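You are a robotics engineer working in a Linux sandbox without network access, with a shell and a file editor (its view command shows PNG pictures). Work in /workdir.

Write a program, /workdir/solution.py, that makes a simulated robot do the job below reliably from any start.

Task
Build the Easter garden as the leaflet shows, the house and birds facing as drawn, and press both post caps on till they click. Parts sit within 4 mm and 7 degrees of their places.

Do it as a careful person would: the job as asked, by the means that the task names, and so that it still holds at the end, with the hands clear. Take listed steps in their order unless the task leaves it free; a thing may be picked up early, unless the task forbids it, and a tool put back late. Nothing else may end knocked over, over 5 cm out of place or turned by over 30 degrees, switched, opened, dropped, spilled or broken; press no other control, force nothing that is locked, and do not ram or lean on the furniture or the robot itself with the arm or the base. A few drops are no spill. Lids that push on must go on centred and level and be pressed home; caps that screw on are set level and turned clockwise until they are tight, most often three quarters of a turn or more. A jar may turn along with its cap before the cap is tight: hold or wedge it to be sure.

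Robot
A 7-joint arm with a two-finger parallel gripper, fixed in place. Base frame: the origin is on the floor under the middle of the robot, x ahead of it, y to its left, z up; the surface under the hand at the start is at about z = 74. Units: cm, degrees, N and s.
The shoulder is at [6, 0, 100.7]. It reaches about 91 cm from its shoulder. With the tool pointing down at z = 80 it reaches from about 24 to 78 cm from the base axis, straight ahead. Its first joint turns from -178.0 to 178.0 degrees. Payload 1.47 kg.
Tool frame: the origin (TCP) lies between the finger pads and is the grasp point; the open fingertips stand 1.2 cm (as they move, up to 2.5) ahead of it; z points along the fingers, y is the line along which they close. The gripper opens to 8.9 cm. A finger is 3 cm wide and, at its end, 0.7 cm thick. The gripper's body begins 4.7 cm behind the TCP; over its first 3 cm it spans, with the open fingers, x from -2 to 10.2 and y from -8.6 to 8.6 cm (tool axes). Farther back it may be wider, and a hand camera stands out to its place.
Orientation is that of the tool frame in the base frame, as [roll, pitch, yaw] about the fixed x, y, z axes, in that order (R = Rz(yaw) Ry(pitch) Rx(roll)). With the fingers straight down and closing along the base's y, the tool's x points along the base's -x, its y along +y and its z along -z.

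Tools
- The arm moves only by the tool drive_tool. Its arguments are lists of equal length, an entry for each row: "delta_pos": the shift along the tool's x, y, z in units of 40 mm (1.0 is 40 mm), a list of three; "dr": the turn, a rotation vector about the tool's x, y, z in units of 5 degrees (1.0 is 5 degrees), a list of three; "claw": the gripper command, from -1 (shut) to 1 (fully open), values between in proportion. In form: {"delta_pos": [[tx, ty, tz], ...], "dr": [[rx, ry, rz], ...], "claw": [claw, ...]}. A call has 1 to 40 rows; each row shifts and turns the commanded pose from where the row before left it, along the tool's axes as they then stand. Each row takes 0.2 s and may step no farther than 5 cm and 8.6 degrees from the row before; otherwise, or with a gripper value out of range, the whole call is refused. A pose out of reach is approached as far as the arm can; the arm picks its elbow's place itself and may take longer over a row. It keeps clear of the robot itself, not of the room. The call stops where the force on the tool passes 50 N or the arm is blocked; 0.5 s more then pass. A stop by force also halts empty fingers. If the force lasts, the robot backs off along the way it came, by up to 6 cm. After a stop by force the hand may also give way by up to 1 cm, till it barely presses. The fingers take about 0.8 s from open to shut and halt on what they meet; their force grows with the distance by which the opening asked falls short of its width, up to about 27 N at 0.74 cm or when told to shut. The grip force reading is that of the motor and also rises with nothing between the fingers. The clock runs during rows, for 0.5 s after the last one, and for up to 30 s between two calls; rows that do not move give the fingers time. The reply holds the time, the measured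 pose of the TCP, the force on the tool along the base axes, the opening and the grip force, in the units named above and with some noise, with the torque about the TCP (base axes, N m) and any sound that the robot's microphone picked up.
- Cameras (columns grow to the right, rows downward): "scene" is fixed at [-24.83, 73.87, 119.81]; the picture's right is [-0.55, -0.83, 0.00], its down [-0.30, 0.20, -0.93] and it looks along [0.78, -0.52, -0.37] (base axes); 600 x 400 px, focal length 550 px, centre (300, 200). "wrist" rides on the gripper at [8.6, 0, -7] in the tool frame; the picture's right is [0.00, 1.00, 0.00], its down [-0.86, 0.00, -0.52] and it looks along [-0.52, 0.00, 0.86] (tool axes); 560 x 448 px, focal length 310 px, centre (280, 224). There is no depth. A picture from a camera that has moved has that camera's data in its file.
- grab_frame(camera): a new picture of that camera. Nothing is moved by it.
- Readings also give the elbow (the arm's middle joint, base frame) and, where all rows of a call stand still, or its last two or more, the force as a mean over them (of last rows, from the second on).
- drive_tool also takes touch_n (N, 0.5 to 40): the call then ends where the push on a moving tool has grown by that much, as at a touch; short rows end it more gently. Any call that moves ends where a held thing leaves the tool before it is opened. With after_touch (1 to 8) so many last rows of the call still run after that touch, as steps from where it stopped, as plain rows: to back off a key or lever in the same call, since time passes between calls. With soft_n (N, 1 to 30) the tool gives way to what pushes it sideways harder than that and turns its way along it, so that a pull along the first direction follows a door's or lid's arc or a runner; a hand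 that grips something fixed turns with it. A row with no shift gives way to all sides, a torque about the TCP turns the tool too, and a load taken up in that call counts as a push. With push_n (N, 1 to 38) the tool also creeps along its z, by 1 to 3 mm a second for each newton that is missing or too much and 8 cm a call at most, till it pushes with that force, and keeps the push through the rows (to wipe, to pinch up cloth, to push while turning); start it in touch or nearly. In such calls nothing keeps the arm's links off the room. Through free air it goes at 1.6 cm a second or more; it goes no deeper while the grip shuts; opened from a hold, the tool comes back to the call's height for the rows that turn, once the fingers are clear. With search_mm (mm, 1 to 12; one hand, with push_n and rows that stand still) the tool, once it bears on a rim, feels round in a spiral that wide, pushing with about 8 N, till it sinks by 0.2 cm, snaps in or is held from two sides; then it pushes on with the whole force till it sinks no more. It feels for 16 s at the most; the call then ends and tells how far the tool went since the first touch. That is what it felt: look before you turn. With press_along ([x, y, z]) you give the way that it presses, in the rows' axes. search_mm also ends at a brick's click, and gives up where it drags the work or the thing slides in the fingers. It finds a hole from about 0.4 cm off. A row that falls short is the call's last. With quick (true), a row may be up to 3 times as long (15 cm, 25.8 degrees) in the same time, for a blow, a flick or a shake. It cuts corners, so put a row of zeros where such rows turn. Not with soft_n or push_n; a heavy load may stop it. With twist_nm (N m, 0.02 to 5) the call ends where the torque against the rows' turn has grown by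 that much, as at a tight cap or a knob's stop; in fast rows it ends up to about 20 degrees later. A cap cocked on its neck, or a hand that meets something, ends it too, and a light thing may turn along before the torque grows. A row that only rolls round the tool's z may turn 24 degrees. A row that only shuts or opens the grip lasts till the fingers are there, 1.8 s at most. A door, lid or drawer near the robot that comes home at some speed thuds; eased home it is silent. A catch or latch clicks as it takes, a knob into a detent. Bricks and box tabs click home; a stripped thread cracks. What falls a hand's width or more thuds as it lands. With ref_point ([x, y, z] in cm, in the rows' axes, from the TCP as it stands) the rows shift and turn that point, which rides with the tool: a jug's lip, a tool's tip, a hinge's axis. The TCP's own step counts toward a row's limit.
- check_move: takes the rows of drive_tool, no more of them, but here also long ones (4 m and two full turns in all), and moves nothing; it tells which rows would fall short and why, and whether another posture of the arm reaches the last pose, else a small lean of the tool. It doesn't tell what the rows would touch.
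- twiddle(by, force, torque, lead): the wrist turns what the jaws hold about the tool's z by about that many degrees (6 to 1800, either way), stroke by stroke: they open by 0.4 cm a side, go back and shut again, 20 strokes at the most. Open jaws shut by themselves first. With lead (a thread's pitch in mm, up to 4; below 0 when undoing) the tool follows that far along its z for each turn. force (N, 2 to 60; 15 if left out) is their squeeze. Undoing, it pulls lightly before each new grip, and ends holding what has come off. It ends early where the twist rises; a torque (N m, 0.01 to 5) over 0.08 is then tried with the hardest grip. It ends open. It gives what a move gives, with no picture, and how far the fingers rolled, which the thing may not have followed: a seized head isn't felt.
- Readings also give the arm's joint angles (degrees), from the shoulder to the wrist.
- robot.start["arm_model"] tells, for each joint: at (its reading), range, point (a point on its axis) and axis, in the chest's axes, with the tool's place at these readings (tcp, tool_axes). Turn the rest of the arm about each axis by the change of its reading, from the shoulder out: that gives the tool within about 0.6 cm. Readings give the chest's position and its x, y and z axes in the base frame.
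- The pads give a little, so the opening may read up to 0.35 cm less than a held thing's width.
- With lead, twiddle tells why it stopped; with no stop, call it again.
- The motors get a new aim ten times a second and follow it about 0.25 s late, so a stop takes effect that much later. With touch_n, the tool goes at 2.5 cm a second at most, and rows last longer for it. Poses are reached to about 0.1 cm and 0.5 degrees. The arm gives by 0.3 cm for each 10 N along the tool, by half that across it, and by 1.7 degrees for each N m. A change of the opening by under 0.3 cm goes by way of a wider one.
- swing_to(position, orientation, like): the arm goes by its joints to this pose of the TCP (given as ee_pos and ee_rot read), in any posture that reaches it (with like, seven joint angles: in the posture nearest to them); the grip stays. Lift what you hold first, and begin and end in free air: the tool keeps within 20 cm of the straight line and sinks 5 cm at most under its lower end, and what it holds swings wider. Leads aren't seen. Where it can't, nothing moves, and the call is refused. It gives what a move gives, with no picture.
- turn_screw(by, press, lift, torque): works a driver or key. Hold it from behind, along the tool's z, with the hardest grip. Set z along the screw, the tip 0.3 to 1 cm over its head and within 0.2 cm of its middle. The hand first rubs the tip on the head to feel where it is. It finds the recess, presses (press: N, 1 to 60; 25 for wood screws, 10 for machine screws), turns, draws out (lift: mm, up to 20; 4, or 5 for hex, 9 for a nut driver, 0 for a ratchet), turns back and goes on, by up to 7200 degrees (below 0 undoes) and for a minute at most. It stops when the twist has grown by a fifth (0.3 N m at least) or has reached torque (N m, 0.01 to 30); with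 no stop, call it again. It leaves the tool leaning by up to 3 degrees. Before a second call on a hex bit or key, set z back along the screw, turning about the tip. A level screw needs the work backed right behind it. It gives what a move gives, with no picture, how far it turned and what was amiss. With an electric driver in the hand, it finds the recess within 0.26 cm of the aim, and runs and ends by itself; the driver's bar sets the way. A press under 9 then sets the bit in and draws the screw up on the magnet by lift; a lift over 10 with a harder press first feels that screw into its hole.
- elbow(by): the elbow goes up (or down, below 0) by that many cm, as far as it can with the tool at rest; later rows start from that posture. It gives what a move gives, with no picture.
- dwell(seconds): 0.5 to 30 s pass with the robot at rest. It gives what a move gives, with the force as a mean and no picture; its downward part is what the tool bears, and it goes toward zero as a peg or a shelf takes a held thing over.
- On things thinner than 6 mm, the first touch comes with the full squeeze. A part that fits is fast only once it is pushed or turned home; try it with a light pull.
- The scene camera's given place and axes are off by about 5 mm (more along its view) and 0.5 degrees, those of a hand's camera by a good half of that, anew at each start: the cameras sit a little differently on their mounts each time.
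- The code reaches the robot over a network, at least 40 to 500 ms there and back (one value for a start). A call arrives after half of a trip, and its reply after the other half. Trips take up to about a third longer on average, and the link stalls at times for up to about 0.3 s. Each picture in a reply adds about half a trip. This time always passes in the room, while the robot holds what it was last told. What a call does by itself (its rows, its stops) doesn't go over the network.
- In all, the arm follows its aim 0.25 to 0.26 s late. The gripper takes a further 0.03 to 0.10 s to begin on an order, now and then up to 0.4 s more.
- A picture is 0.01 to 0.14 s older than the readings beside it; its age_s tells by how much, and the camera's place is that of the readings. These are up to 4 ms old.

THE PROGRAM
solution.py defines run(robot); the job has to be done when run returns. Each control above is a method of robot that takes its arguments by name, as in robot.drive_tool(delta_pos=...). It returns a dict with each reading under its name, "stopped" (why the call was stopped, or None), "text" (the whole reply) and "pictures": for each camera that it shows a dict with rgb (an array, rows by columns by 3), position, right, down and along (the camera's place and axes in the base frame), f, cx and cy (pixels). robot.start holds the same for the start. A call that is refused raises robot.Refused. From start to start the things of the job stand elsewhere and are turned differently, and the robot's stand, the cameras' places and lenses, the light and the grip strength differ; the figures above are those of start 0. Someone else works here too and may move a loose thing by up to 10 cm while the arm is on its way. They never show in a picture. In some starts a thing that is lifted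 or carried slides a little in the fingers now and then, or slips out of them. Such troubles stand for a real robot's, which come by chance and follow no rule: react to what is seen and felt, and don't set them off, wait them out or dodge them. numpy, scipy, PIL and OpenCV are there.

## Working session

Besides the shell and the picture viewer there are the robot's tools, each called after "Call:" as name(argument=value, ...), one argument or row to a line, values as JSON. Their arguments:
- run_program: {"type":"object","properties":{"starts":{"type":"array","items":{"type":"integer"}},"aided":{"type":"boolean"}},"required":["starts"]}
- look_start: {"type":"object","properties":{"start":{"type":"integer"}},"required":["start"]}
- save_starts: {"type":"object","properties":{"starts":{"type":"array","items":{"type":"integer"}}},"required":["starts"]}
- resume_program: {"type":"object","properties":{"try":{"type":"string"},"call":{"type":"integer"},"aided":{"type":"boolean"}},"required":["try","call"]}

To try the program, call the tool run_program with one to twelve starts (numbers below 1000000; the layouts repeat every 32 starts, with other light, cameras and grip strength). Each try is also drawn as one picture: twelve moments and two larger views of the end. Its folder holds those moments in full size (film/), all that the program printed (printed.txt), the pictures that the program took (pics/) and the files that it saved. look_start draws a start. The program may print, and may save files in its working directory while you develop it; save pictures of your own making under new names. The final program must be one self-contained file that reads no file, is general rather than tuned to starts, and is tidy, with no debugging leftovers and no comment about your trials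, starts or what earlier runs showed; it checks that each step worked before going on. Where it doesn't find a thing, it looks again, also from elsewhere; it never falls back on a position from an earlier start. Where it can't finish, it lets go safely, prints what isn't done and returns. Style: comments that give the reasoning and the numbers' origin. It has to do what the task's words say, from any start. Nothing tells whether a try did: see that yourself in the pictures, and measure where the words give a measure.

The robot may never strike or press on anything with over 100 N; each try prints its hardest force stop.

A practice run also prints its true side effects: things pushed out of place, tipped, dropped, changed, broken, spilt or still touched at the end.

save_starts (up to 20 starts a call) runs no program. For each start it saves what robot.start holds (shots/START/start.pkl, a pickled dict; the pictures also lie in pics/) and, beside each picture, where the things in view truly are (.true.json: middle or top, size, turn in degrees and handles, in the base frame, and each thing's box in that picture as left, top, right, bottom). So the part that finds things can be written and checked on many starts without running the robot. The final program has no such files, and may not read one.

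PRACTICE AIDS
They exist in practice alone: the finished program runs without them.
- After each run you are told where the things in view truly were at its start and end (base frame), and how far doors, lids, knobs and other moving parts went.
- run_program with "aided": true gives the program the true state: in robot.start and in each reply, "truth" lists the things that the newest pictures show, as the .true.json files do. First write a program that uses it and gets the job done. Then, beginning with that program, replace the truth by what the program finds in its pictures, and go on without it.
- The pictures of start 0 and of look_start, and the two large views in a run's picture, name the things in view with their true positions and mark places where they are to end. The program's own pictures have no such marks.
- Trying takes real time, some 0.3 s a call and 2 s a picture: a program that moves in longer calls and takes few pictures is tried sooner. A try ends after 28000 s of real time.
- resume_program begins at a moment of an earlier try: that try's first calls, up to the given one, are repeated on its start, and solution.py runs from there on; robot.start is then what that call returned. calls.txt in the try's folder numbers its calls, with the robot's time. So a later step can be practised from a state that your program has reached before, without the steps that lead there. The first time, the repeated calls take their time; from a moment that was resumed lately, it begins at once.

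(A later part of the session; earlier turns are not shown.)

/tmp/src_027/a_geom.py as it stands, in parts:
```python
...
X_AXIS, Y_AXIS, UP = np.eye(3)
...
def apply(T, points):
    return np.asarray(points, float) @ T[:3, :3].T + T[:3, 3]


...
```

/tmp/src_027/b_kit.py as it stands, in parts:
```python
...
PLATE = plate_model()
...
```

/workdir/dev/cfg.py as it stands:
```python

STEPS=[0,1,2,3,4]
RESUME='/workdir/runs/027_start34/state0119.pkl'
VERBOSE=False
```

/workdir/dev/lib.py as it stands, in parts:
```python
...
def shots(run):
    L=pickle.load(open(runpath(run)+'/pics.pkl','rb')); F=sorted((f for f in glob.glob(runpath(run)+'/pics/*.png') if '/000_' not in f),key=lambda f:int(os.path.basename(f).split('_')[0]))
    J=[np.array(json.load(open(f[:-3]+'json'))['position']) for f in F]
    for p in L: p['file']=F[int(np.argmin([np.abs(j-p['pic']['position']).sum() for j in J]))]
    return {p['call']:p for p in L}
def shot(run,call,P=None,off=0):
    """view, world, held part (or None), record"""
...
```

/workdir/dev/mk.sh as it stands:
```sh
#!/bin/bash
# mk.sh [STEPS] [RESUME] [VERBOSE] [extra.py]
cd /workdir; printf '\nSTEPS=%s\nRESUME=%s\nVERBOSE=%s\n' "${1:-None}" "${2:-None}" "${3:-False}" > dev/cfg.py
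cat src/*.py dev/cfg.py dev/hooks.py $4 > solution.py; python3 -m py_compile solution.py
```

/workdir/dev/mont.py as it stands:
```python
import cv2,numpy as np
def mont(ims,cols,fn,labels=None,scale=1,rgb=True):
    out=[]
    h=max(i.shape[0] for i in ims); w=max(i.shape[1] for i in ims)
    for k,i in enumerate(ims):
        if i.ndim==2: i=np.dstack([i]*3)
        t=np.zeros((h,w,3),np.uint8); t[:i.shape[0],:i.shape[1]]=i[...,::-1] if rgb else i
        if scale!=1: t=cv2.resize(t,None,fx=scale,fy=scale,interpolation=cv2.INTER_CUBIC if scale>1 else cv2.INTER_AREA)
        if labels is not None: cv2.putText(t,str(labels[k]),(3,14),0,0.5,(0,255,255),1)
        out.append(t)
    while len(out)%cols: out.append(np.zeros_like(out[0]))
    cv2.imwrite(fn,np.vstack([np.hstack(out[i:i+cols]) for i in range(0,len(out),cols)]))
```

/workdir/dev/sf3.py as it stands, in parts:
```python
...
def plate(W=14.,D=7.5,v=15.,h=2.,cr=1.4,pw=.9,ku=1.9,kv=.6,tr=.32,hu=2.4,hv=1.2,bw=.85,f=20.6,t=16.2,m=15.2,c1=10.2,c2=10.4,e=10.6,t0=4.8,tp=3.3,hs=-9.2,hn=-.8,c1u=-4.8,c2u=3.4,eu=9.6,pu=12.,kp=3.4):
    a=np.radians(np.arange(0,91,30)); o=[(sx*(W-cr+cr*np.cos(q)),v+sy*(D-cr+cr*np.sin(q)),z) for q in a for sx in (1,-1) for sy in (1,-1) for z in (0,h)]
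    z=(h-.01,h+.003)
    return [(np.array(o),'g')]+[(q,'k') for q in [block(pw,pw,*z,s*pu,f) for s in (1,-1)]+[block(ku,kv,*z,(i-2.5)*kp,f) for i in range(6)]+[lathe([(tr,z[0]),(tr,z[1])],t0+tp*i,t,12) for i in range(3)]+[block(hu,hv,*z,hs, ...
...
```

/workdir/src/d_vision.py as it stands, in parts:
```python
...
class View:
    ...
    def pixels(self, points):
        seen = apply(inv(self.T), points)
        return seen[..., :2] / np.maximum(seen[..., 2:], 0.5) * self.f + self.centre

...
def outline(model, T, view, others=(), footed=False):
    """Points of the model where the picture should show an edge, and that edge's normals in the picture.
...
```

```bash
cd /workdir; grep -h -B1 "held thing left" runs/0[12]*/log.txt | grep -E "^\[.*(\. .*F \[|pick ->)" | cut -c1-110 | sed 's/  */ /g' | tail -40
```

```text
[ 201 301] pick -> gap 0.48 of 0.5 off [-0.02 0. 0.14]
[ 204 303] . F [-0.4, 0.9, 0.0] gap 0.0 | the held thing left the tool | stopped: the held thing left the
[ 381 634] . F [2.2, -2.2, 0.5] gap 0.61 | | 
[ 382 637] . F [0.0, 0.3, 0.3] gap 0.02 | row 4: the held thing left the tool | 
[1148 2258] pick -> gap 4.8 of 4.8 off [-0.02 0. -0.02]
[1151 2266] . F [-0.2, 0.2, 0.5] gap 0.0 | the held thing left the tool | stopped: the held thing left the
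[ 207 395] pick -> gap 0.48 of 0.5 off [-0.02 0. -0.08]
[ 209 399] . F [0.4, -0.5, 0.1] gap 0.02 | the held thing left the tool | stopped: the held thing left th
[ 453 832] . F [-0.3, -0.1, -0.7] gap 4.8 | | stops so far: 1, the hardest at 50 N
[ 454 834] . F [0.8, 0.1, 0.0] gap 0.0 | the held thing left the tool | stops so far: 1, the hardest at 5
[ 546 1012] . F [1.7, 2.8, 11.7] gap 2.22 | | stops so far: 1, the hardest at 50 N
[ 547 1016] . F [0.0, -0.5, 1.1] gap 0.0 | row 4: the held thing left the tool | stops so far: 1, the ha
[ 436 745] . F [-0.5, -0.3, -0.6] gap 6.08 | | heard: thud
[ 437 746] . F [0.1, -0.2, -8.0] gap 0.0 | the held thing left the tool | stopped: the held thing left th
[ 652 1156] . 10.0 F [0.9, -0.3, 0.6] gap 0.01 foot [-0.11 -0.18 0.25] 0.1 | row 5: the held thing lef
[ 86 192] pick -> gap 0.48 of 0.5 off [ 0.01 0. -0.04]
[ 89 194] . F [3.1, -3.5, -0.6] gap 0.04 | the held thing left the tool | stopped: the held thing left t
[ 151 291] pick -> gap 1.73 of 2.1094422340393066 off [ 0.02 0. -0.02]
[ 153 292] . F [-0.1, -0.9, -0.1] gap 0.01 | the held thing left the tool | stopped: the held thing l
[ 325 577] . 4 F [-0.4, 0.1, -0.1] gap 8.61 | row 6: TOUCH | 
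[ 326 579] . F [0.8, 1.5, 3.1] gap 0.13 | row 1: the held thing left the tool | 
[ 583 876] pick -> gap 2.78 of 2.9 off [ 0.01 0. -0.06]
[ 585 879] . F [0.7, 1.3, 0.1] gap 0.01 | the held thing left the tool | stopped: the held thing left the
[ 586 880] . F [0.5, -0.1, -0.7] gap 0.01 | row 1: the held thing left the tool | 
[ 513 858] pick -> gap 2.06 of 2.16614031791687 off [-0. 0. 0.]
[ 516 863] . F [0.1, -0.1, 1.3] gap 0.0 | the held thing left the tool | heard: thud stopped: the held th
[ 479 648] pick -> gap 2.04 of 2.15 off [-0.01 0. -0.01]
[ 481 650] . F [0.4, -0.4, 0.0] gap 0.0 | the held thing left the tool | stopped: the held thing left the
[ 677 913] pick -> gap 2.68 of 2.9 off [ 0.01 -0. -0.01]
[ 679 918] . F [0.5, -2.3, -0.8] gap 0.0 | the held thing left the tool | stopped: the held thing left th
[ 335 541] pick -> gap 4.04 of 4.0 off [ 0.02 0. -0.02]
[ 337 544] . F [0.0, 0.2, -0.5] gap 0.01 | the held thing left the tool | stopped: the held thing left th
[ 83 166] pick -> gap 0.5 of 0.5 off [0. 0. 0.01]
[ 85 169] . F [0.2, 0.3, 0.3] gap 0.02 | the held thing left the tool | stopped: the held thing left the
[ 605 933] pick -> gap 2.35 of 2.6 off [0.02 0. 0.01]
[ 608 937] . F [-0.9, 1.9, -0.5] gap 0.02 | the held thing left the tool | heard: thud stopped: the held 
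[ 126 121] pick -> gap 0.47 of 0.5 off [-0. 0. 0.04]
[ 128 123] . F [7.8, -1.4, 4.1] gap 0.0 | the held thing left the tool | stopped: the held thing left the
```

```bash
cd /workdir/dev; ./mk.sh; rm -rf /tmp/src_030; cp -r ../src /tmp/src_030
```

```text
(no output)
```

Call:
run_program(
  starts=[32,34,35,37,40,41,42,43],
)

```text
start 32: the program ran to its end; ended at 1381 s after 772 calls; force stops 0; side effects: none; picture: runs/030_start32/film.png
truly, at the start (base frame, cm): fence picket middle [34.3, 60.5, 78.6], turned -45.0 degrees; fence picket middle [37.8, 56.9, 78.6], turned -45.0 degrees; fence picket middle [41.4, 53.4, 78.6], turned -45.0 degrees; fence picket middle [29.3, 55.5, 78.6], turned -45.0 degrees; fence picket middle [32.9, 52.0, 78.6], turned -45.0 degrees; fence picket middle [36.4, 48.4, 78.6], turned -45.0 degrees; fence post middle [25.8, 48.4, 78.0], turned -45.0 degrees; fence post middle [30.4, 43.8, 78.0], turned -45.0 degrees; fence rail middle [41.0, 24.0, 75.8], turned -45.0 degrees; hen house middle [64.6, -0.7, 78.0], turned 48.0 degrees; hen house roof middle [43.6, 9.4, 75.8], turned -44.0 degrees; wooden tulip middle [43.7, 15.3, 75.3], turned 45.0 degrees; wooden tulip middle [80.9, 27.0, 74.7], turned -96.0 degrees; wooden tulip middle [84.9, 15.1, 75.0], turned 133.0 degrees; wooden hen middle [53.9, 12.3, 77.7], turned 99.0 degrees; peg chick middle [51.4, -0.3, 76.7], turned -5.0 degrees
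truly, at the end (base frame, cm): fence picket middle [61.6, 32.6, 79.3], turned 135.0 degrees; fence picket middle [59.2, 35.0, 79.3], turned 135.0 degrees; fence picket middle [56.8, 37.4, 79.3], turned 135.0 degrees; fence picket middle [54.4, 39.8, 79.3], turned 135.0 degrees; fence picket middle [52.0, 42.2, 79.3], turned 135.0 degrees; fence picket middle [49.6, 44.7, 79.3], turned -45.0 degrees; fence post middle [64.1, 30.1, 78.7], turned -135.0 degrees; fence post middle [47.2, 47.1, 78.7], turned 45.0 degrees; fence rail middle [55.7, 38.6, 80.6], turned -45.0 degrees; hen house middle [45.3, 41.3, 78.9], turned -45.0 degrees; hen house roof middle [45.3, 41.3, 82.6], turned -45.0 degrees; wooden tulip middle [55.9, 32.1, 79.0], turned 151.0 degrees; wooden tulip middle [58.2, 29.8, 79.0], turned -166.0 degrees; wooden tulip middle [60.6, 27.4, 79.0], turned -132.0 degrees; wooden hen middle [51.4, 35.2, 78.6], turned -45.0 degrees; peg chick middle [50.7, 28.9, 78.2], turned -45.0 degrees
The garden is built, and both caps have clicked.

start 34: the program ran to its end; ended at 1738 s after 1014 calls; force stops 0; side effects: none; picture: runs/030_start34/film.png
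truly, at the start (base frame, cm): fence picket middle [23.7, 64.0, 78.6], turned -45.0 degrees; fence picket middle [27.2, 60.5, 78.6], turned -45.0 degrees; fence picket middle [30.8, 56.9, 78.6], turned -45.0 degrees; fence picket middle [18.7, 59.0, 78.6], turned -45.0 degrees; fence picket middle [22.3, 55.5, 78.6], turned -45.0 degrees; fence picket middle [25.8, 52.0, 78.6], turned -45.0 degrees; fence post middle [15.2, 52.0, 78.0], turned -45.0 degrees; fence post middle [19.8, 47.4, 78.0], turned -45.0 degrees; fence rail middle [30.4, 27.6, 75.8], turned -45.0 degrees; hen house middle [47.6, 18.5, 78.0], turned 132.0 degrees; hen house roof middle [46.6, 5.4, 76.0], turned -108.0 degrees; wooden tulip middle [37.1, 25.3, 75.3], turned -147.0 degrees; wooden tulip middle [70.8, 7.3, 74.7], turned 156.0 degrees; wooden tulip middle [73.5, 15.8, 75.1], turned -138.0 degrees; wooden hen middle [77.3, 31.3, 77.1], turned -178.0 degrees; peg chick middle [70.2, 26.8, 76.7], turned 144.0 degrees
truly, at the end (base frame, cm): fence picket middle [51.0, 36.1, 79.3], turned 135.0 degrees; fence picket middle [48.6, 38.6, 79.3], turned 135.0 degrees; fence picket middle [46.2, 41.0, 79.3], turned -45.0 degrees; fence picket middle [43.8, 43.4, 79.3], turned -45.0 degrees; fence picket middle [41.4, 45.8, 79.3], turned -45.0 degrees; fence picket middle [39.0, 48.2, 79.3], turned -45.0 degrees; fence post middle [53.5, 33.7, 78.7], turned -135.0 degrees; fence post middle [36.6, 50.6, 78.7], turned 45.0 degrees; fence rail middle [45.0, 42.1, 80.6], turned -45.0 degrees; hen house middle [34.7, 44.9, 78.9], turned -45.0 degrees; hen house roof middle [34.7, 44.9, 82.6], turned -45.0 degrees; wooden tulip middle [45.3, 35.6, 79.0], turned -155.0 degrees; wooden tulip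 middle [47.6, 33.3, 79.0], turned -135.0 degrees; wooden tulip middle [50.0, 31.0, 79.0], turned -148.0 degrees; wooden hen middle [40.8, 38.8, 78.6], turned -45.0 degrees; peg chick middle [34.1, 38.1, 78.2], turned -45.0 degrees
The cap: it doesn't stand in its place.
The chick: it isn't where it was.
The chick: it sits too badly in the fingers.
The chick: the arm stopped: the held thing left the tool; the commanded pose is now the measured one.
Setting it down: it slipped out of the fingers.
The garden is built, and both caps have clicked.

start 35: the program ran to its end; ended at 1451 s after 809 calls; force stops 0; side effects: none; picture: runs/030_start35/film.png
truly, at the start (base frame, cm): fence picket middle [57.0, 23.5, 78.6], turned -90.0 degrees; fence picket middle [57.0, 18.5, 78.6], turned -90.0 degrees; fence picket middle [57.0, 13.5, 78.6], turned -90.0 degrees; fence picket middle [50.0, 23.5, 78.6], turned -90.0 degrees; fence picket middle [50.0, 18.5, 78.6], turned -90.0 degrees; fence picket middle [50.0, 13.5, 78.6], turned -90.0 degrees; fence post middle [42.5, 21.0, 78.0], turned -90.0 degrees; fence post middle [42.5, 14.5, 78.0], turned -90.0 degrees; fence rail middle [36.0, -7.0, 75.8], turned -90.0 degrees; hen house middle [50.4, -54.4, 77.4], turned -138.0 degrees; hen house roof middle [37.0, -37.9, 76.0], turned 90.0 degrees; wooden tulip middle [28.8, -40.1, 75.1], turned 124.0 degrees; wooden tulip middle [34.1, -44.7, 75.0], turned -6.0 degrees; wooden tulip middle [32.3, -16.6, 75.3], turned 11.0 degrees; wooden hen middle [46.9, -27.7, 75.9], turned 131.0 degrees; peg chick middle [61.9, -39.8, 77.3], turned 142.0 degrees
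truly, at the end (base frame, cm): fence picket middle [56.5, -15.5, 79.3], turned 90.0 degrees; fence picket middle [56.5, -12.1, 79.3], turned 90.0 degrees; fence picket middle [56.5, -8.7, 79.3], turned 90.0 degrees; fence picket middle [56.5, -5.3, 79.3], turned 90.0 degrees; fence picket middle [56.6, -1.9, 79.3], turned 90.0 degrees; fence picket middle [56.6, 1.5, 79.3], turned -90.0 degrees; fence post middle [56.5, -19.0, 78.7], turned 180.0 degrees; fence post middle [56.6, 5.0, 78.7], turned 0.0 degrees; fence rail middle [56.6, -7.0, 80.6], turned -90.0 degrees; hen house middle [51.2, 2.2, 78.9], turned -91.0 degrees; hen house roof middle [51.2, 2.2, 82.6], turned -91.0 degrees; wooden tulip middle [52.1, -11.8, 79.0], turned 172.0 degrees; wooden tulip middle [52.1, -15.1, 79.0], turned 165.0 degrees; wooden tulip middle [52.1, -18.4, 79.0], turned -175.0 degrees; wooden hen middle [51.1, -6.3, 78.6], turned -90.0 degrees; peg chick middle [45.9, -2.1, 78.2], turned -91.0 degrees
The garden is built, and both caps have clicked.

start 37: the program ran to its end; ended at 1642 s after 864 calls; force stops 0; side effects: none; picture: runs/030_start37/film.png
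truly, at the start (base frame, cm): fence picket middle [57.0, 13.5, 78.6], turned -90.0 degrees; fence picket middle [57.0, 8.5, 78.6], turned -90.0 degrees; fence picket middle [57.0, 3.5, 78.6], turned -90.0 degrees; fence picket middle [50.0, 13.5, 78.6], turned -90.0 degrees; fence picket middle [50.0, 8.5, 78.6], turned -90.0 degrees; fence picket middle [50.0, 3.5, 78.6], turned -90.0 degrees; fence post middle [42.5, 11.0, 78.0], turned -90.0 degrees; fence post middle [42.5, 4.5, 78.0], turned -90.0 degrees; fence rail middle [36.0, -17.0, 75.8], turned -90.0 degrees; hen house middle [33.9, -48.7, 78.0], turned -157.0 degrees; hen house roof middle [30.0, -30.9, 76.0], turned -122.0 degrees; wooden tulip middle [63.0, -56.1, 74.7], turned 105.0 degrees; wooden tulip middle [43.7, -36.0, 75.3], turned -124.0 degrees; wooden tulip middle [44.9, -48.6, 75.3], turned 161.0 degrees; wooden hen middle [67.5, -42.4, 77.1], turned 116.0 degrees; peg chick middle [45.1, -62.8, 76.7], turned 56.0 degrees
truly, at the end (base frame, cm): fence picket middle [56.6, -25.5, 79.3], turned 90.0 degrees; fence picket middle [56.6, -22.1, 79.3], turned 90.0 degrees; fence picket middle [56.6, -18.7, 79.3], turned 90.0 degrees; fence picket middle [56.6, -15.3, 79.3], turned 90.0 degrees; fence picket middle [56.6, -11.9, 79.3], turned 90.0 degrees; fence picket middle [56.6, -8.5, 79.3], turned 90.0 degrees; fence post middle [56.6, -29.0, 78.7], turned -90.0 degrees; fence post middle [56.6, -5.0, 78.7], turned -91.0 degrees; fence rail middle [56.6, -17.0, 80.6], turned -90.0 degrees; hen house middle [51.2, -7.8, 78.9], turned -90.0 degrees; hen house roof middle [51.2, -7.8, 82.6], turned -90.0 degrees; wooden tulip middle [52.2, -21.8, 79.0], turned -174.0 degrees; wooden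 tulip middle [52.2, -25.1, 79.0], turned 152.0 degrees; wooden tulip middle [52.2, -28.4, 79.0], turned -169.0 degrees; wooden hen middle [51.2, -16.4, 78.6], turned -90.0 degrees; peg chick middle [46.2, -20.4, 78.2], turned -92.0 degrees
The cap: no way there.
The egg: it didn't go in.
The garden is built, and both caps have clicked.

start 40: the program ran to its end; ended at 2408 s after 1564 calls; force stops 2, the hardest at 55 N; side effects: none; picture: runs/030_start40/film.png
truly, at the start (base frame, cm): fence picket middle [30.8, 56.9, 78.6], turned -45.0 degrees; fence picket middle [34.3, 53.4, 78.6], turned -45.0 degrees; fence picket middle [37.8, 49.9, 78.6], turned -45.0 degrees; fence picket middle [25.8, 52.0, 78.6], turned -45.0 degrees; fence picket middle [29.3, 48.4, 78.6], turned -45.0 degrees; fence picket middle [32.9, 44.9, 78.6], turned -45.0 degrees; fence post middle [22.3, 44.9, 78.0], turned -45.0 degrees; fence post middle [26.9, 40.3, 78.0], turned -45.0 degrees; fence rail middle [37.5, 20.5, 75.8], turned -45.0 degrees; hen house middle [64.5, -5.9, 78.0], turned 11.0 degrees; hen house roof middle [50.4, 5.0, 76.0], turned 31.0 degrees; wooden tulip middle [56.7, 15.4, 75.3], turned 168.0 degrees; wooden tulip middle [60.6, 14.0, 75.3], turned 28.0 degrees; wooden tulip middle [75.0, 21.5, 75.0], turned 125.0 degrees; wooden hen middle [34.3, 15.2, 77.7], turned 9.0 degrees; peg chick middle [56.2, -7.6, 77.3], turned 72.0 degrees
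truly, at the end (base frame, cm): fence picket middle [58.2, 29.1, 79.3], turned 135.0 degrees; fence picket middle [55.8, 31.5, 79.3], turned 135.0 degrees; fence picket middle [53.3, 33.9, 79.3], turned 135.0 degrees; fence picket middle [50.9, 36.3, 79.3], turned 135.0 degrees; fence picket middle [48.5, 38.7, 79.3], turned 135.0 degrees; fence picket middle [46.1, 41.1, 79.3], turned -45.0 degrees; fence post middle [60.7, 26.7, 78.7], turned -45.0 degrees; fence post middle [43.6, 43.6, 78.7], turned -45.0 degrees; fence rail middle [52.2, 35.1, 80.6], turned -45.0 degrees; hen house middle [41.8, 37.8, 78.9], turned -45.0 degrees; hen house roof middle [41.8, 37.8, 82.6], turned 135.0 degrees; wooden tulip middle [52.5, 28.7, 79.0], turned -137.0 degrees; wooden tulip middle [54.8, 26.3, 79.0], turned -139.0 degrees; wooden tulip middle [57.1, 24.0, 79.0], turned -150.0 degrees; wooden hen middle [47.9, 31.8, 78.6], turned -45.0 degrees; peg chick middle [41.3, 31.0, 78.2], turned -47.0 degrees
The red tulip: it isn't where it was.
The picket needs a second look.
The picket needs a second look.
The picket needs a second look.
The picket: it is nowhere to be seen.
The picket: it is nowhere to be seen.
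The picket: it is nowhere to be seen.
The picket: it is nowhere to be seen.
The picket: it is nowhere to be seen.
The picket: it is nowhere to be seen.
The picket: it is nowhere to be seen.
The picket: it is nowhere to be seen.
The picket: it is nowhere to be seen.
The picket: it is nowhere to be seen.
The picket: it is nowhere to be seen.
The picket: it is nowhere to be seen.
The picket: it is nowhere to be seen.
The picket: it is nowhere to be seen.
The picket: it is nowhere to be seen.
The picket: the arm stopped: the force on the tool passed its limit at 55 N (the readings are from after the stop); the commanded pose is now the measured one.
The picket: it is nowhere to be seen.
The picket: the arm stopped: the force on the tool passed its limit at 53 N (the readings are from after the stop); the commanded pose is now the measured one.
The picket: it is nowhere to be seen.
Not done: picket, picket, picket.

start 41: the program ran to its end; ended at 2917 s after 1956 calls; force stops 0; side effects: none; picture: runs/030_start41/film.png
truly, at the start (base frame, cm): fence picket middle [37.8, 64.0, 78.6], turned -45.0 degrees; fence picket middle [41.4, 60.5, 78.6], turned -45.0 degrees; fence picket middle [44.9, 56.9, 78.6], turned -45.0 degrees; fence picket middle [32.9, 59.0, 78.6], turned -45.0 degrees; fence picket middle [36.4, 55.5, 78.6], turned -45.0 degrees; fence picket middle [40.0, 52.0, 78.6], turned -45.0 degrees; fence post middle [29.3, 52.0, 78.0], turned -45.0 degrees; fence post middle [33.9, 47.4, 78.0], turned -45.0 degrees; fence rail middle [44.5, 27.6, 75.8], turned -45.0 degrees; hen house middle [76.7, -4.3, 76.0], turned -122.0 degrees; hen house roof middle [55.5, 9.8, 76.0], turned 106.0 degrees; wooden tulip middle [82.8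, 28.4, 74.7], turned 52.0 degrees; wooden tulip middle [73.4, 10.7, 75.3], turned 48.0 degrees; wooden tulip middle [74.9, 32.0, 75.3], turned -96.0 degrees; wooden hen middle [77.0, 22.3, 77.7], turned -171.0 degrees; peg chick middle [48.3, 14.7, 77.3], turned -80.0 degrees
truly, at the end (base frame, cm): fence picket middle [65.2, 36.1, 79.3], turned 135.0 degrees; fence picket middle [62.8, 38.5, 79.3], turned 135.0 degrees; fence picket middle [60.4, 40.9, 79.3], turned 135.0 degrees; fence picket middle [58.0, 43.3, 79.3], turned 135.0 degrees; fence picket middle [55.6, 45.7, 79.3], turned 135.0 degrees; fence picket middle [53.2, 48.1, 79.3], turned 134.0 degrees; fence post middle [67.6, 33.6, 78.7], turned -135.0 degrees; fence post middle [50.7, 50.6, 78.7], turned -45.0 degrees; fence rail middle [59.2, 42.1, 80.6], turned -45.0 degrees; hen house middle [48.8, 44.8, 78.9], turned -45.0 degrees; hen house roof middle [48.8, 44.9, 82.6], turned -45.0 degrees; wooden tulip middle [59.4, 35.6, 79.0], turned 145.0 degrees; wooden tulip middle [61.8, 33.3, 79.0], turned -165.0 degrees; wooden tulip middle [64.0, 30.8, 79.0], turned -173.0 degrees; wooden hen middle [54.9, 38.7, 78.6], turned -45.0 degrees; peg chick middle [54.2, 32.4, 78.2], turned -46.0 degrees
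The picket: it meets something on its way down.
Setting it down: the arm stopped: stopped in row 1: the force on the tool changed by as much as was asked; the commanded pose now lies on the row's line, as far along as the tool got.
The purple tulip: the fingers didn't get it.
The egg: it is nowhere to be seen.
The egg: it is nowhere to be seen.
The egg: it is nowhere to be seen.
The egg: it is nowhere to be seen.
The egg: it is nowhere to be seen.
The egg: it is nowhere to be seen.
The egg: it is nowhere to be seen.
The egg: it is nowhere to be seen.
The egg: it is nowhere to be seen.
The egg: it is nowhere to be seen.
The egg: it is nowhere to be seen.
The egg: it is nowhere to be seen.
The egg: it is nowhere to be seen.
The egg: it is nowhere to be seen.
The post needs a second look.
The purple tulip needs a second look.
The post: it is nowhere to be seen.
The post: it is nowhere to be seen.
The post: it is nowhere to be seen.
The post: it is nowhere to be seen.
The post: it is nowhere to be seen.
The post: it is nowhere to be seen.
The post: it is nowhere to be seen.
The post: it is nowhere to be seen.
The post: it is nowhere to be seen.
The post: it is nowhere to be seen.
The post: it is nowhere to be seen.
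The post: it is nowhere to be seen.
The post: it is nowhere to be seen.
The post: it is nowhere to be seen.
The post: it is nowhere to be seen.
The post: it is nowhere to be seen.
The post: it is nowhere to be seen.
The post: it is nowhere to be seen.
The post: it is nowhere to be seen.
Not done: post, purple tulip.

start 42: the program ran to its end; ended at 2270 s after 1156 calls; force stops 0; side effects: none; picture: runs/030_start42/film.png
truly, at the start (base frame, cm): fence picket middle [52.0, 18.5, 78.6], turned -90.0 degrees; fence picket middle [52.0, 13.5, 78.6], turned -90.0 degrees; fence picket middle [52.0, 8.5, 78.6], turned -90.0 degrees; fence picket middle [45.0, 18.5, 78.6], turned -90.0 degrees; fence picket middle [45.0, 13.5, 78.6], turned -90.0 degrees; fence picket middle [45.0, 8.5, 78.6], turned -90.0 degrees; fence post middle [37.5, 16.0, 78.0], turned -90.0 degrees; fence post middle [37.5, 9.5, 78.0], turned -90.0 degrees; fence rail middle [31.0, -12.0, 75.8], turned -90.0 degrees; hen house middle [30.5, -44.0, 78.0], turned 169.0 degrees; hen house roof middle [40.5, -48.3, 76.0], turned -180.0 degrees; wooden tulip middle [48.9, -51.1, 75.0], turned 36.0 degrees; wooden tulip middle [49.7, -41.1, 75.3], turned -19.0 degrees; wooden tulip middle [38.7, -38.7, 75.3], turned 100.0 degrees; wooden hen middle [25.6, -16.7, 77.7], turned 0.0 degrees; peg chick middle [30.0, -50.2, 77.3], turned 20.0 degrees
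truly, at the end (base frame, cm): fence picket middle [51.6, -20.5, 79.3], turned 90.0 degrees; fence picket middle [51.6, -17.1, 79.3], turned 90.0 degrees; fence picket middle [51.6, -13.7, 79.3], turned 90.0 degrees; fence picket middle [51.6, -10.3, 79.3], turned 90.0 degrees; fence picket middle [51.6, -6.9, 79.3], turned 90.0 degrees; fence picket middle [51.6, -3.5, 79.3], turned 90.0 degrees; fence post middle [51.6, -24.0, 78.7], turned 180.0 degrees; fence post middle [51.6, 0.0, 78.7], turned -90.0 degrees; fence rail middle [51.6, -12.0, 80.6], turned -90.0 degrees; hen house middle [46.2, -2.8, 78.9], turned -90.0 degrees; hen house roof middle [46.2, -2.9, 82.6], turned 89.0 degrees; wooden tulip middle [47.2, -16.8, 79.0], turned -166.0 degrees; wooden tulip middle [47.2, -20.1, 79.0], turned 177.0 degrees; wooden tulip middle [47.2, -23.4, 79.0], turned -178.0 degrees; wooden hen middle [46.2, -11.4, 78.6], turned -90.0 degrees; peg chick middle [41.2, -15.4, 78.2], turned -89.0 degrees
The cap: it isn't where it was.
The cap: it doesn't stand in its place.
The cap: it isn't where it was.
The cap: it isn't where it was.
The cap: it isn't where it was.
The cap: it didn't go in.
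The cap: it isn't where it was.
The cap: it isn't where it was.
The pink tulip: it slipped out of the fingers.
The pink tulip: it isn't where it was.
The hen: it isn't where it was.
The chick: the fingers didn't get it.
The chick: it isn't where it was.
The chick: it isn't where it was.
The egg: it isn't where it was.
The garden is built, and both caps have clicked.

start 43: the program ran to its end; ended at 1432 s after 805 calls; force stops 0; side effects: none; picture: runs/030_start43/film.png
truly, at the start (base frame, cm): fence picket middle [27.2, 60.5, 78.6], turned -45.0 degrees; fence picket middle [30.8, 56.9, 78.6], turned -45.0 degrees; fence picket middle [34.3, 53.4, 78.6], turned -45.0 degrees; fence picket middle [22.3, 55.5, 78.6], turned -45.0 degrees; fence picket middle [25.8, 52.0, 78.6], turned -45.0 degrees; fence picket middle [29.3, 48.4, 78.6], turned -45.0 degrees; fence post middle [18.7, 48.4, 78.0], turned -45.0 degrees; fence post middle [23.3, 43.8, 78.0], turned -45.0 degrees; fence rail middle [33.9, 24.0, 75.8], turned -45.0 degrees; hen house middle [54.7, 16.6, 78.0], turned -46.0 degrees; hen house roof middle [65.4, -2.6, 75.8], turned -101.0 degrees; wooden tulip middle [75.1, 11.6, 75.0], turned 17.0 degrees; wooden tulip middle [68.1, 14.2, 75.3], turned -127.0 degrees; wooden tulip middle [60.4, 8.4, 75.3], turned 87.0 degrees; wooden hen middle [56.6, -1.1, 77.7], turned -119.0 degrees; peg chick middle [39.4, 8.8, 77.3], turned -91.0 degrees
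truly, at the end (base frame, cm): fence picket middle [54.5, 32.6, 79.3], turned 135.0 degrees; fence picket middle [52.1, 35.0, 79.3], turned 135.0 degrees; fence picket middle [49.7, 37.4, 79.3], turned 135.0 degrees; fence picket middle [47.3, 39.8, 79.3], turned 135.0 degrees; fence picket middle [44.9, 42.2, 79.3], turned -45.0 degrees; fence picket middle [42.5, 44.6, 79.3], turned -45.0 degrees; fence post middle [57.0, 30.1, 78.7], turned -135.0 degrees; fence post middle [40.1, 47.1, 78.7], turned 45.0 degrees; fence rail middle [48.6, 38.6, 80.6], turned -45.0 degrees; hen house middle [38.2, 41.3, 78.9], turned -45.0 degrees; hen house roof middle [38.3, 41.3, 82.6], turned -45.0 degrees; wooden tulip middle [48.8, 32.1, 79.0], turned 155.0 degrees; wooden tulip middle [51.1, 29.8, 79.0], turned -38.0 degrees; wooden tulip middle [53.4, 27.4, 79.0], turned -132.0 degrees; wooden hen middle [44.3, 35.3, 78.6], turned -45.0 degrees; peg chick middle [43.6, 28.9, 78.2], turned -46.0 degrees
The pink tulip: the arm stopped: the held thing left the tool; the commanded pose is now the measured one.
Setting it down: it slipped out of the fingers.
The garden is built, and both caps have clicked.
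```

```bash
cd /workdir; awk '/inspect all/{n++} n>=2' runs/030_start40/log.txt | cut -c1-170 | sed 's/  */ /g' | grep -v "identify -> picket NONE" | awk 'NR<=34 || /F \[/ || /SETBACK in work_on the arm/' | head -70
```

```text
[ 823 1736] inspect all
[ 832 1747] track -> plate True [ 0.08 -0.02] -0.16
[ 832 1748] standing -> post 0.1 n4 [-0.01 -0.01 0.1 ] turn 0.7
[ 832 1748] standing -> post 0.05 n4 [0.05 0.06 0.05] turn 1.0
[ 832 1748] standing -> picket -0.03 n4 [-0.07 -0.03 -0.03] turn 0.8
[ 832 1748] standing -> picket None n4 [ 0.01 -0.01 0.05] turn 3.0
[ 832 1749] standing -> picket -0.03 n4 [-0.03 0.04 -0.03] turn 1.1
[ 832 1749] standing -> picket -0.03 n4 [-0.02 0.04 -0.03] turn 1.0
[ 832 1749] standing -> picket None n4 [ 0.01 0.01 -0. ] turn 0.6
[ 832 1750] standing -> picket None n4 [ 0.01 0.04 -0.02] turn 0.3
[ 832 1751] standing -> rail -0.04 n4 [ 0.05 -0.03 -0.04] turn 2.2
[ 832 1751] standing -> cap 0.03 n4 [0.06 0. 0.03] turn 1.5
[ 832 1751] standing -> cap 0.02 n4 [ 0.04 -0.01 0.02] turn 0.9
[ 832 1751] standing -> house -0.01 n4 [-0.07 0.07 -0.01] turn 1.0
[ 832 1752] standing -> roof -0.0 n4 [-0. 0.04 -0. ] turn 0.9
[ 832 1752] standing -> red tulip 0.03 n4 [-0.01 0.06 0.03] turn 0.7
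[ 832 1752] standing -> pink tulip 0.01 n4 [-0.02 0.04 0.01] turn 0.5
[ 832 1752] standing -> purple tulip 0.0 n4 [-0.01 0.03 0. ] turn 0.4
[ 832 1753] standing -> hen 0.0 n4 [-0.01 0.04 0. ] turn 0.6
[ 832 1753] standing -> chick -0.0 n4 [-0.01 0.06 0. ] turn 1.2
[ 832 1754] standing -> chick -0.0 n4 [0.01 0.04 0. ] turn 1.2
[ 832 1755] standing -> egg -0.02 n4 [-0.02 0.02 -0.02] turn 1.1
[ 832 1755] work_on ==== 3 picket move 1
[ 838 1766] search picket
[ 864 1792] SETBACK in search it is nowhere to be seen
[ 864 1792] SETBACK in work_on it is nowhere to be seen
[ 864 1792] work_on ==== 3 picket move 2
[ 864 1792] search picket
[ 902 1839] SETBACK in search it is nowhere to be seen
[ 902 1839] SETBACK in work_on it is nowhere to be seen
[ 902 1839] work_on ==== 3 picket move 3
[ 902 1839] search picket
[ 922 1858] identify -> picket [-65.02 35.53 4.47] tilt 26 yaw 42 sup 0.55 paint 2.7 area 48.3 merit 208.7
[ 930 1868] search picket
[1475 2443] . F [-1.7, 1.1, -0.1] gap 8.91 | the force on the tool passed its limit at 55 N (the readings are from after the stop) | stops so far: 1, the hardest at
[1475 2443] SETBACK in work_on the arm stopped: the force on the tool passed its limit at 55 N (the readings are from after the stop); the commanded pose is now the me
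[1476 2445] . F [1.1, 0.0, 0.0] gap 8.91 | | stops so far: 1, the hardest at 55 N
[1478 2446] . F [-0.1, -0.3, -0.5] gap 8.91 | | stops so far: 1, the hardest at 55 N
[1480 2448] . F [0.2, 0.4, -0.1] gap 8.91 | | stops so far: 1, the hardest at 55 N
[1482 2449] . F [0.2, -0.2, -0.2] gap 8.91 | | stops so far: 1, the hardest at 55 N
[1484 2451] . F [0.4, 0.2, -0.1] gap 8.91 | | stops so far: 1, the hardest at 55 N
[1486 2452] . F [0.5, 0.5, 0.3] gap 8.91 | | stops so far: 1, the hardest at 55 N
[1488 2454] . F [-0.2, -0.2, 1.3] gap 8.91 | | stops so far: 1, the hardest at 55 N
[1490 2455] . F [0.1, 0.2, 0.3] gap 8.91 | | stops so far: 1, the hardest at 55 N
[1492 2457] . F [-0.4, 1.2, 0.2] gap 8.91 | | stops so far: 1, the hardest at 55 N
[1494 2458] . F [0.1, 0.0, -0.2] gap 8.91 | | stops so far: 1, the hardest at 55 N
[1496 2465] . F [-0.2, 0.4, 1.1] gap 8.91 | | stops so far: 1, the hardest at 55 N
[1498 2466] . F [0.1, 0.0, 0.1] gap 8.91 | | stops so far: 1, the hardest at 55 N
[1500 2468] . F [-0.5, 0.3, 1.0] gap 8.91 | | stops so far: 1, the hardest at 55 N
[1502 2474] . F [1.3, -0.8, 0.2] gap 8.91 | | stops so far: 1, the hardest at 55 N
[1504 2476] . F [0.3, 0.0, -0.6] gap 8.91 | | stops so far: 1, the hardest at 55 N
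[1506 2478] . F [-0.4, -0.3, 0.0] gap 8.91 | | stops so far: 1, the hardest at 55 N
[1508 2481] . F [0.4, -0.1, 0.2] gap 8.91 | | stops so far: 1, the hardest at 55 N
[1510 2482] . F [-0.8, 0.4, -0.7] gap 8.91 | | stops so far: 1, the hardest at 55 N
[1512 2484] . F [0.3, -0.3, 0.8] gap 8.91 | | stops so far: 1, the hardest at 55 N
[1514 2488] . F [-0.8, 1.0, 0.5] gap 8.91 | | stops so far: 1, the hardest at 55 N
[1516 2489] . F [0.6, -0.5, 0.6] gap 8.91 | | stops so far: 1, the hardest at 55 N
[1518 2491] . F [-0.4, -0.1, 0.2] gap 8.91 | | stops so far: 1, the hardest at 55 N
[1520 2492] . F [0.6, 0.4, -0.4] gap 8.91 | | stops so far: 1, the hardest at 55 N
[1522 2494] . F [-0.3, 0.5, -0.6] gap 8.91 | | stops so far: 1, the hardest at 55 N
[1524 2495] . F [-0.9, 0.7, 0.5] gap 8.91 | | stops so far: 1, the hardest at 55 N
[1526 2497] . F [-0.1, 0.5, -0.4] gap 8.91 | | stops so far: 1, the hardest at 55 N
[1528 2498] . F [0.6, 0.5, -0.1] gap 8.91 | | stops so far: 1, the hardest at 55 N
[1530 2500] . F [0.1, -1.0, 0.2] gap 8.91 | | stops so far: 1, the hardest at 55 N
[1532 2501] . F [-0.4, 0.2, -0.6] gap 8.91 | | stops so far: 1, the hardest at 55 N
[1534 2509] . F [-0.2, 0.5, -0.2] gap 8.91 | | stops so far: 1, the hardest at 55 N
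[1536 2511] . F [0.6, 0.2, 0.2] gap 8.91 | the force on the tool passed its limit at 53 N (the readings are from after the stop) | stops so far: 2, the hardest at 5
[1536 2511] SETBACK in work_on the arm stopped: the force on the tool passed its limit at 53 N (the readings are from after the stop); the commanded pose is now the me
[1537 2512] . F [0.1, 0.5, 0.1] gap 8.91 | | stops so far: 2, the hardest at 55 N
[1539 2514] . F [0.0, -1.0, 0.7] gap 8.91 | | stops so far: 2, the hardest at 55 N
```

```bash
cd /workdir; python3 -W ignore dev/sumlog.py 30s41 | grep -vE "^[0-9]+/[0-9]+s [0-9]+ [a-z ]+#0 \[plate c[0-9.]+ w[0-9.]+ l[0-9/]+\]rr\.{1,3}$" | cut -c1-260 | head -50; head -16 runs/030_start41/log.txt | cut -c1-170 | sed 's/  */ /g'; awk '/inspect all/{n++} n>=2' runs/030_start41/log.txt | cut -c1-170 | sed 's/  */ /g' | head -24
```

```text
## 30s41
 identify -> house NONE identify -> egg NONE search house identify -> house NONE search egg identify -> egg NONE identify -> egg NONE !!search it is nowhere to be seen
133/268s 2 picket#0 [plate c0.0 w0.50 l0/0]r R(0.23,-0.05,0.16;1,s0). !!insert it meets something on its way down recover holding
166/318s 2 picket#1 [none] [R mat c0.8 w7.80 l0/0]
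194/355s 2 picket#2 [plate c14.0 w1.80 l38/52] R(0.20,0.00,0.13;2,s-0)r.
253/445s 4 picket#0 [plate c0.0 w0.50 l0/0]rr......
344/612s 7 picket#0 [plate c0.3 w0.50 l10/10]rr. inspect all
379/672s 8 rail#0 [plate c1.1 w1.70 l0/0]r R(-0.05,0.03,0.17;-1,s-0).
463/824s 11 house#0 [mat c6.8 w4.80 l6/6]r
491/915s 11 house#1 [plate c2.8 w4.80 l58/32] R(-0.17,0.01,0.10;-0,s-0)r...
537/988s 12 roof#0 [plate c0.4 w4.80 l0/0]rr.^
569/1040s 13 red tulip#0 [none] [R mat c4.2 w2.72 l40/40]
599/1078s 13 red tulip#1 [plate c5.2 w2.15 l30/53]rr.
628/1123s 14 pink tulip#0 [mat c10.3 w2.15 l2/2]r
653/1171s 14 pink tulip#1 [plate c4.2 w2.15 l50/33] R(-0.06,-0.20,-0.04;-0,s-0)r.
683/1244s 15 purple tulip#0 [mat c15.6 w2.15 l10/12] !!pick the fingers didn't get it
701/1286s 15 purple tulip#1 [R mat c1.3 w2.55 l15/15]
731/1339s 15 purple tulip#2 [plate c7.0 w2.15 l30/53] R(0.05,-0.29,0.04;-0,s0) replan nowr.
762/1378s 16 hen#0 [plate c1.7 w2.60 l10/10]r R(-0.17,0.01,0.14;-0,s0).^.
893/1577s 19 egg#0 search egg identify -> egg NONE identify -> egg NONE !!search it is nowhere to be seen
919/1605s 19 egg#1 search egg identify -> egg NONE identify -> egg NONE !!search it is nowhere to be seen
945/1636s 19 egg#2 search egg identify -> egg NONE !!search it is nowhere to be seen
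965/1655s 19 egg#3 search egg identify -> egg NONE identify -> egg NONE identify -> egg NONE !!search it is nowhere to be seen
997/1693s 19 egg#4 search egg identify -> egg NONE !!search it is nowhere to be seen
1017/1714s 19 egg#5 search egg identify -> egg NONE identify -> egg NONE !!search it is nowhere to be seen
1043/1745s 19 egg#6 search egg identify -> egg NONE identify -> egg NONE identify -> egg NONE !!search it is nowhere to be seen
1075/1776s 19 egg#7 search egg identify -> egg NONE identify -> egg NONE !!search it is nowhere to be seen
1101/1802s 19 egg#8 search egg identify -> egg NONE !!search it is nowhere to be seen
1121/1818s 19 egg#9 search egg identify -> egg NONE !!search it is nowhere to be seen
1141/1837s 19 egg#10 search egg identify -> egg NONE !!search it is nowhere to be seen
1161/1856s 19 egg#11 search egg identify -> egg NONE identify -> egg NONE !!search it is nowhere to be seen
1187/1884s 19 egg#12 search egg identify -> egg NONE identify -> egg NONE !!search it is nowhere to be seen
1213/1908s 19 egg#13 search egg identify -> egg NONE identify -> egg NONE !!search it is nowhere to be seen
1239/1934s 19 egg#14 search egg [plate c2.7 w2.60 l30/30] R(-0.15,-0.00,0.15;-1,s23) replan nowr. inspect all standing -> post 0.33 n4 [0.06 0.0 standing -> purple tulip None n4 [
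1299/2008s 0 post#1 identify -> post NONE search post identify -> post NONE identify -> post NONE identify -> post NONE identify -> post NONE identify -> post NONE !!search it is nowhere to be seen
1354/2067s 0 post#2 search post identify -> post NONE identify -> post NONE identify -> post NONE identify -> post NONE !!search it is nowhere to be seen
1393/2107s 0 post#3 search post identify -> post NONE identify -> post NONE identify -> post NONE identify -> post NONE !!search it is nowhere to be seen
1432/2148s 0 post#4 search post identify -> post NONE identify -> post NONE identify -> post NONE identify -> post NONE !!search it is nowhere to be seen
1472/2184s 0 post#5 search post identify -> post NONE identify -> post NONE identify -> post NONE !!search it is nowhere to be seen
1504/2222s 0 post#6 search post identify -> post NONE identify -> post NONE identify -> post NONE identify -> post NONE !!search it is nowhere to be seen
1543/2258s 0 post#7 search post identify -> post NONE !!search it is nowhere to be seen
1563/2276s 0 post#8 search post identify -> post NONE identify -> post NONE identify -> post NONE identify -> post NONE !!search it is nowhere to be seen
1602/2318s 0 post#9 search post identify -> post NONE identify -> post NONE identify -> post NONE identify -> post NONE !!search it is nowhere to be seen
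1641/2358s 0 post#10 search post identify -> post NONE identify -> post NONE !!search it is nowhere to be seen
1668/2386s 0 post#11 search post identify -> post NONE identify -> post NONE identify -> post NONE identify -> post NONE !!search it is nowhere to be seen
1706/2422s 0 post#12 search post identify -> post NONE !!search it is nowhere to be seen
1726/2440s 0 post#13 search post identify -> post NONE !!search it is nowhere to be seen
1746/2458s 0 post#14 search post identify -> post NONE identify -> post NONE identify -> post NONE !!search it is nowhere to be seen
1780/2492s 0 post#15 search post identify -> post NONE identify -> post NONE identify -> post NONE !!search it is nowhere to be seen
1812/2523s 0 post#16 search post identify -> post NONE identify -> post NONE identify -> post NONE identify -> post NONE !!search it is nowhere to be seen
[ 24 43] identify -> roof [20.26 -4.74 1.33] tilt 0 yaw -29 sup 0.77 paint 2.3 area 167.7 merit 781.7
[ 24 77] identify -> house NONE
[ 24 81] identify -> hen [26.68 19.22 3.13] tilt 0 yaw -126 sup 0.76 paint 1.5 area 117.4 merit 444.8
[ 24 84] identify -> chick [31.09 -4.72 2.57] tilt 0 yaw -99 sup 0.73 paint 1.8 area 76.2 merit 308.2
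[ 24 87] identify -> chick [11.72 -6.43 2.78] tilt 0 yaw -128 sup 0.83 paint 1.9 area 36.6 merit 161.2
[ 24 93] identify -> egg NONE
[ 24 97] identify -> cap [-5.81 -6.15 1.01] tilt 69 yaw 122 sup 0.67 paint 1.8 area 26.4 merit 101.9
[ 24 100] identify -> cap [-22.74 -6.1 1.01] tilt 0 yaw -56 sup 0.93 paint 2.1 area 9.2 merit 44.8
[ 24 103] identify -> red tulip [26.51 27.67 0.05] tilt 82 yaw 101 sup 0.70 paint 0.8 area 66.6 merit 195.6
[ 24 107] identify -> pink tulip [32.37 8.52 0.81] tilt 84 yaw 80 sup 0.71 paint 2.0 area 71.3 merit 297.2
[ 24 109] identify -> purple tulip [18.27 24.53 0.78] tilt 82 yaw -70 sup 0.74 paint 1.5 area 89.0 merit 327.3
[ 24 109] search house
[ 44 147] identify -> house NONE
[ 53 160] identify -> house [45.23 0.23 1.39] tilt 90 yaw -77 sup 0.77 paint 0.6 area 105.6 merit 310.8
[ 53 160] search egg
[ 76 182] identify -> egg NONE
[1290 1994] inspect all
[1299 2001] track -> plate True [-0.09 -0.13] 0.08
[1299 2001] standing -> post 0.33 n4 [0.06 0.09 0.33] turn 1.4
[1299 2001] standing -> post 0.03 n4 [-0.04 0.01 0.03] turn 0.8
[1299 2001] standing -> picket -0.04 n4 [-0. -0.02 -0.04] turn 1.2
[1299 2002] standing -> picket 0.01 n4 [ 0.03 -0.04 0.01] turn 1.0
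[1299 2002] standing -> picket 0.04 n4 [ 0. -0.06 0.04] turn 1.2
[1299 2002] standing -> picket 0.08 n4 [ 0.01 -0.05 0.08] turn 0.9
[1299 2002] standing -> picket 0.07 n4 [ 0.01 -0.03 0.07] turn 0.3
[1299 2003] standing -> picket 0.05 n4 [ 0.01 -0.01 0.05] turn 1.6
[1299 2003] standing -> rail -0.01 n4 [ 0. -0.03 -0.01] turn 0.2
[1299 2004] standing -> cap -0.01 n4 [-0.02 -0.01 -0.01] turn 0.4
[1299 2004] standing -> cap 0.03 n4 [-0.01 -0.03 0.03] turn 0.5
[1299 2005] standing -> house 0.03 n4 [ 0.02 -0.02 0.03] turn 0.3
[1299 2005] standing -> roof 0.05 n4 [-0.01 0.01 0.05] turn 0.7
[1299 2006] standing -> red tulip 0.05 n4 [-0.02 -0.02 0.05] turn 0.3
[1299 2006] standing -> pink tulip 0.08 n4 [-0.01 -0. 0.08] turn 0.2
[1299 2006] standing -> purple tulip None n4 [-0.12 -0.02 0.03] turn 2.0
[1299 2007] standing -> hen 0.01 n4 [-0.01 -0.03 0.01] turn 0.5
[1299 2007] standing -> chick 0.01 n4 [ 0. -0.03 0.01] turn 0.5
[1299 2008] standing -> chick 0.02 n4 [0.02 0.01 0.02] turn 0.5
[1299 2008] standing -> egg -0.0 n4 [-0.01 -0.01 -0. ] turn 0.8
[1299 2008] work_on ==== 0 post move 1
[1308 2018] identify -> post NONE
```

```bash
cd /workdir/dev; cat > t82.py <<'E'
from lib import *
ims=[];lab=[]
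for run,k0 in (('30s40',832),('30s41',1299)):
    P=shots(run); ks=[k for k in sorted(P) if k<=k0][-4:]
    for k in ks:
        v,W,part,p=shot(run,k,P)
        th=[(q.model,q.T) for q in W.parts]+[(PLATE,W.plate.T)]
        im=cv2.resize(v.rgb,None,fx=2,fy=2,interpolation=cv2.INTER_CUBIC)
        for m,T in th:
            pts,n=outline(m,T,v,[t for t in th if t[1] is not T])
            for q in v.pixels(apply(T,pts))*2+.5: cv2.circle(im,tuple(np.round(q).astype(int)),0,(0,0,255),-1)
        c=(v.pixels(apply(W.plate.T,PLATE.middle+3*UP))*2).astype(int); x0=np.clip(c[0]-380,0,1120-760); y0=np.clip(c[1]-300,0,896-600)
        ims.append(np.ascontiguousarray(im[y0:y0+600,x0:x0+760])); lab.append(f'{run} {k}')
mont(ims[:4],2,'../v/a.png',lab[:4]); mont(ims[4:],2,'../v/b.png',lab[4:])
E
OMP_NUM_THREADS=1 python3 -W ignore t82.py
```

```text
(no output)
```

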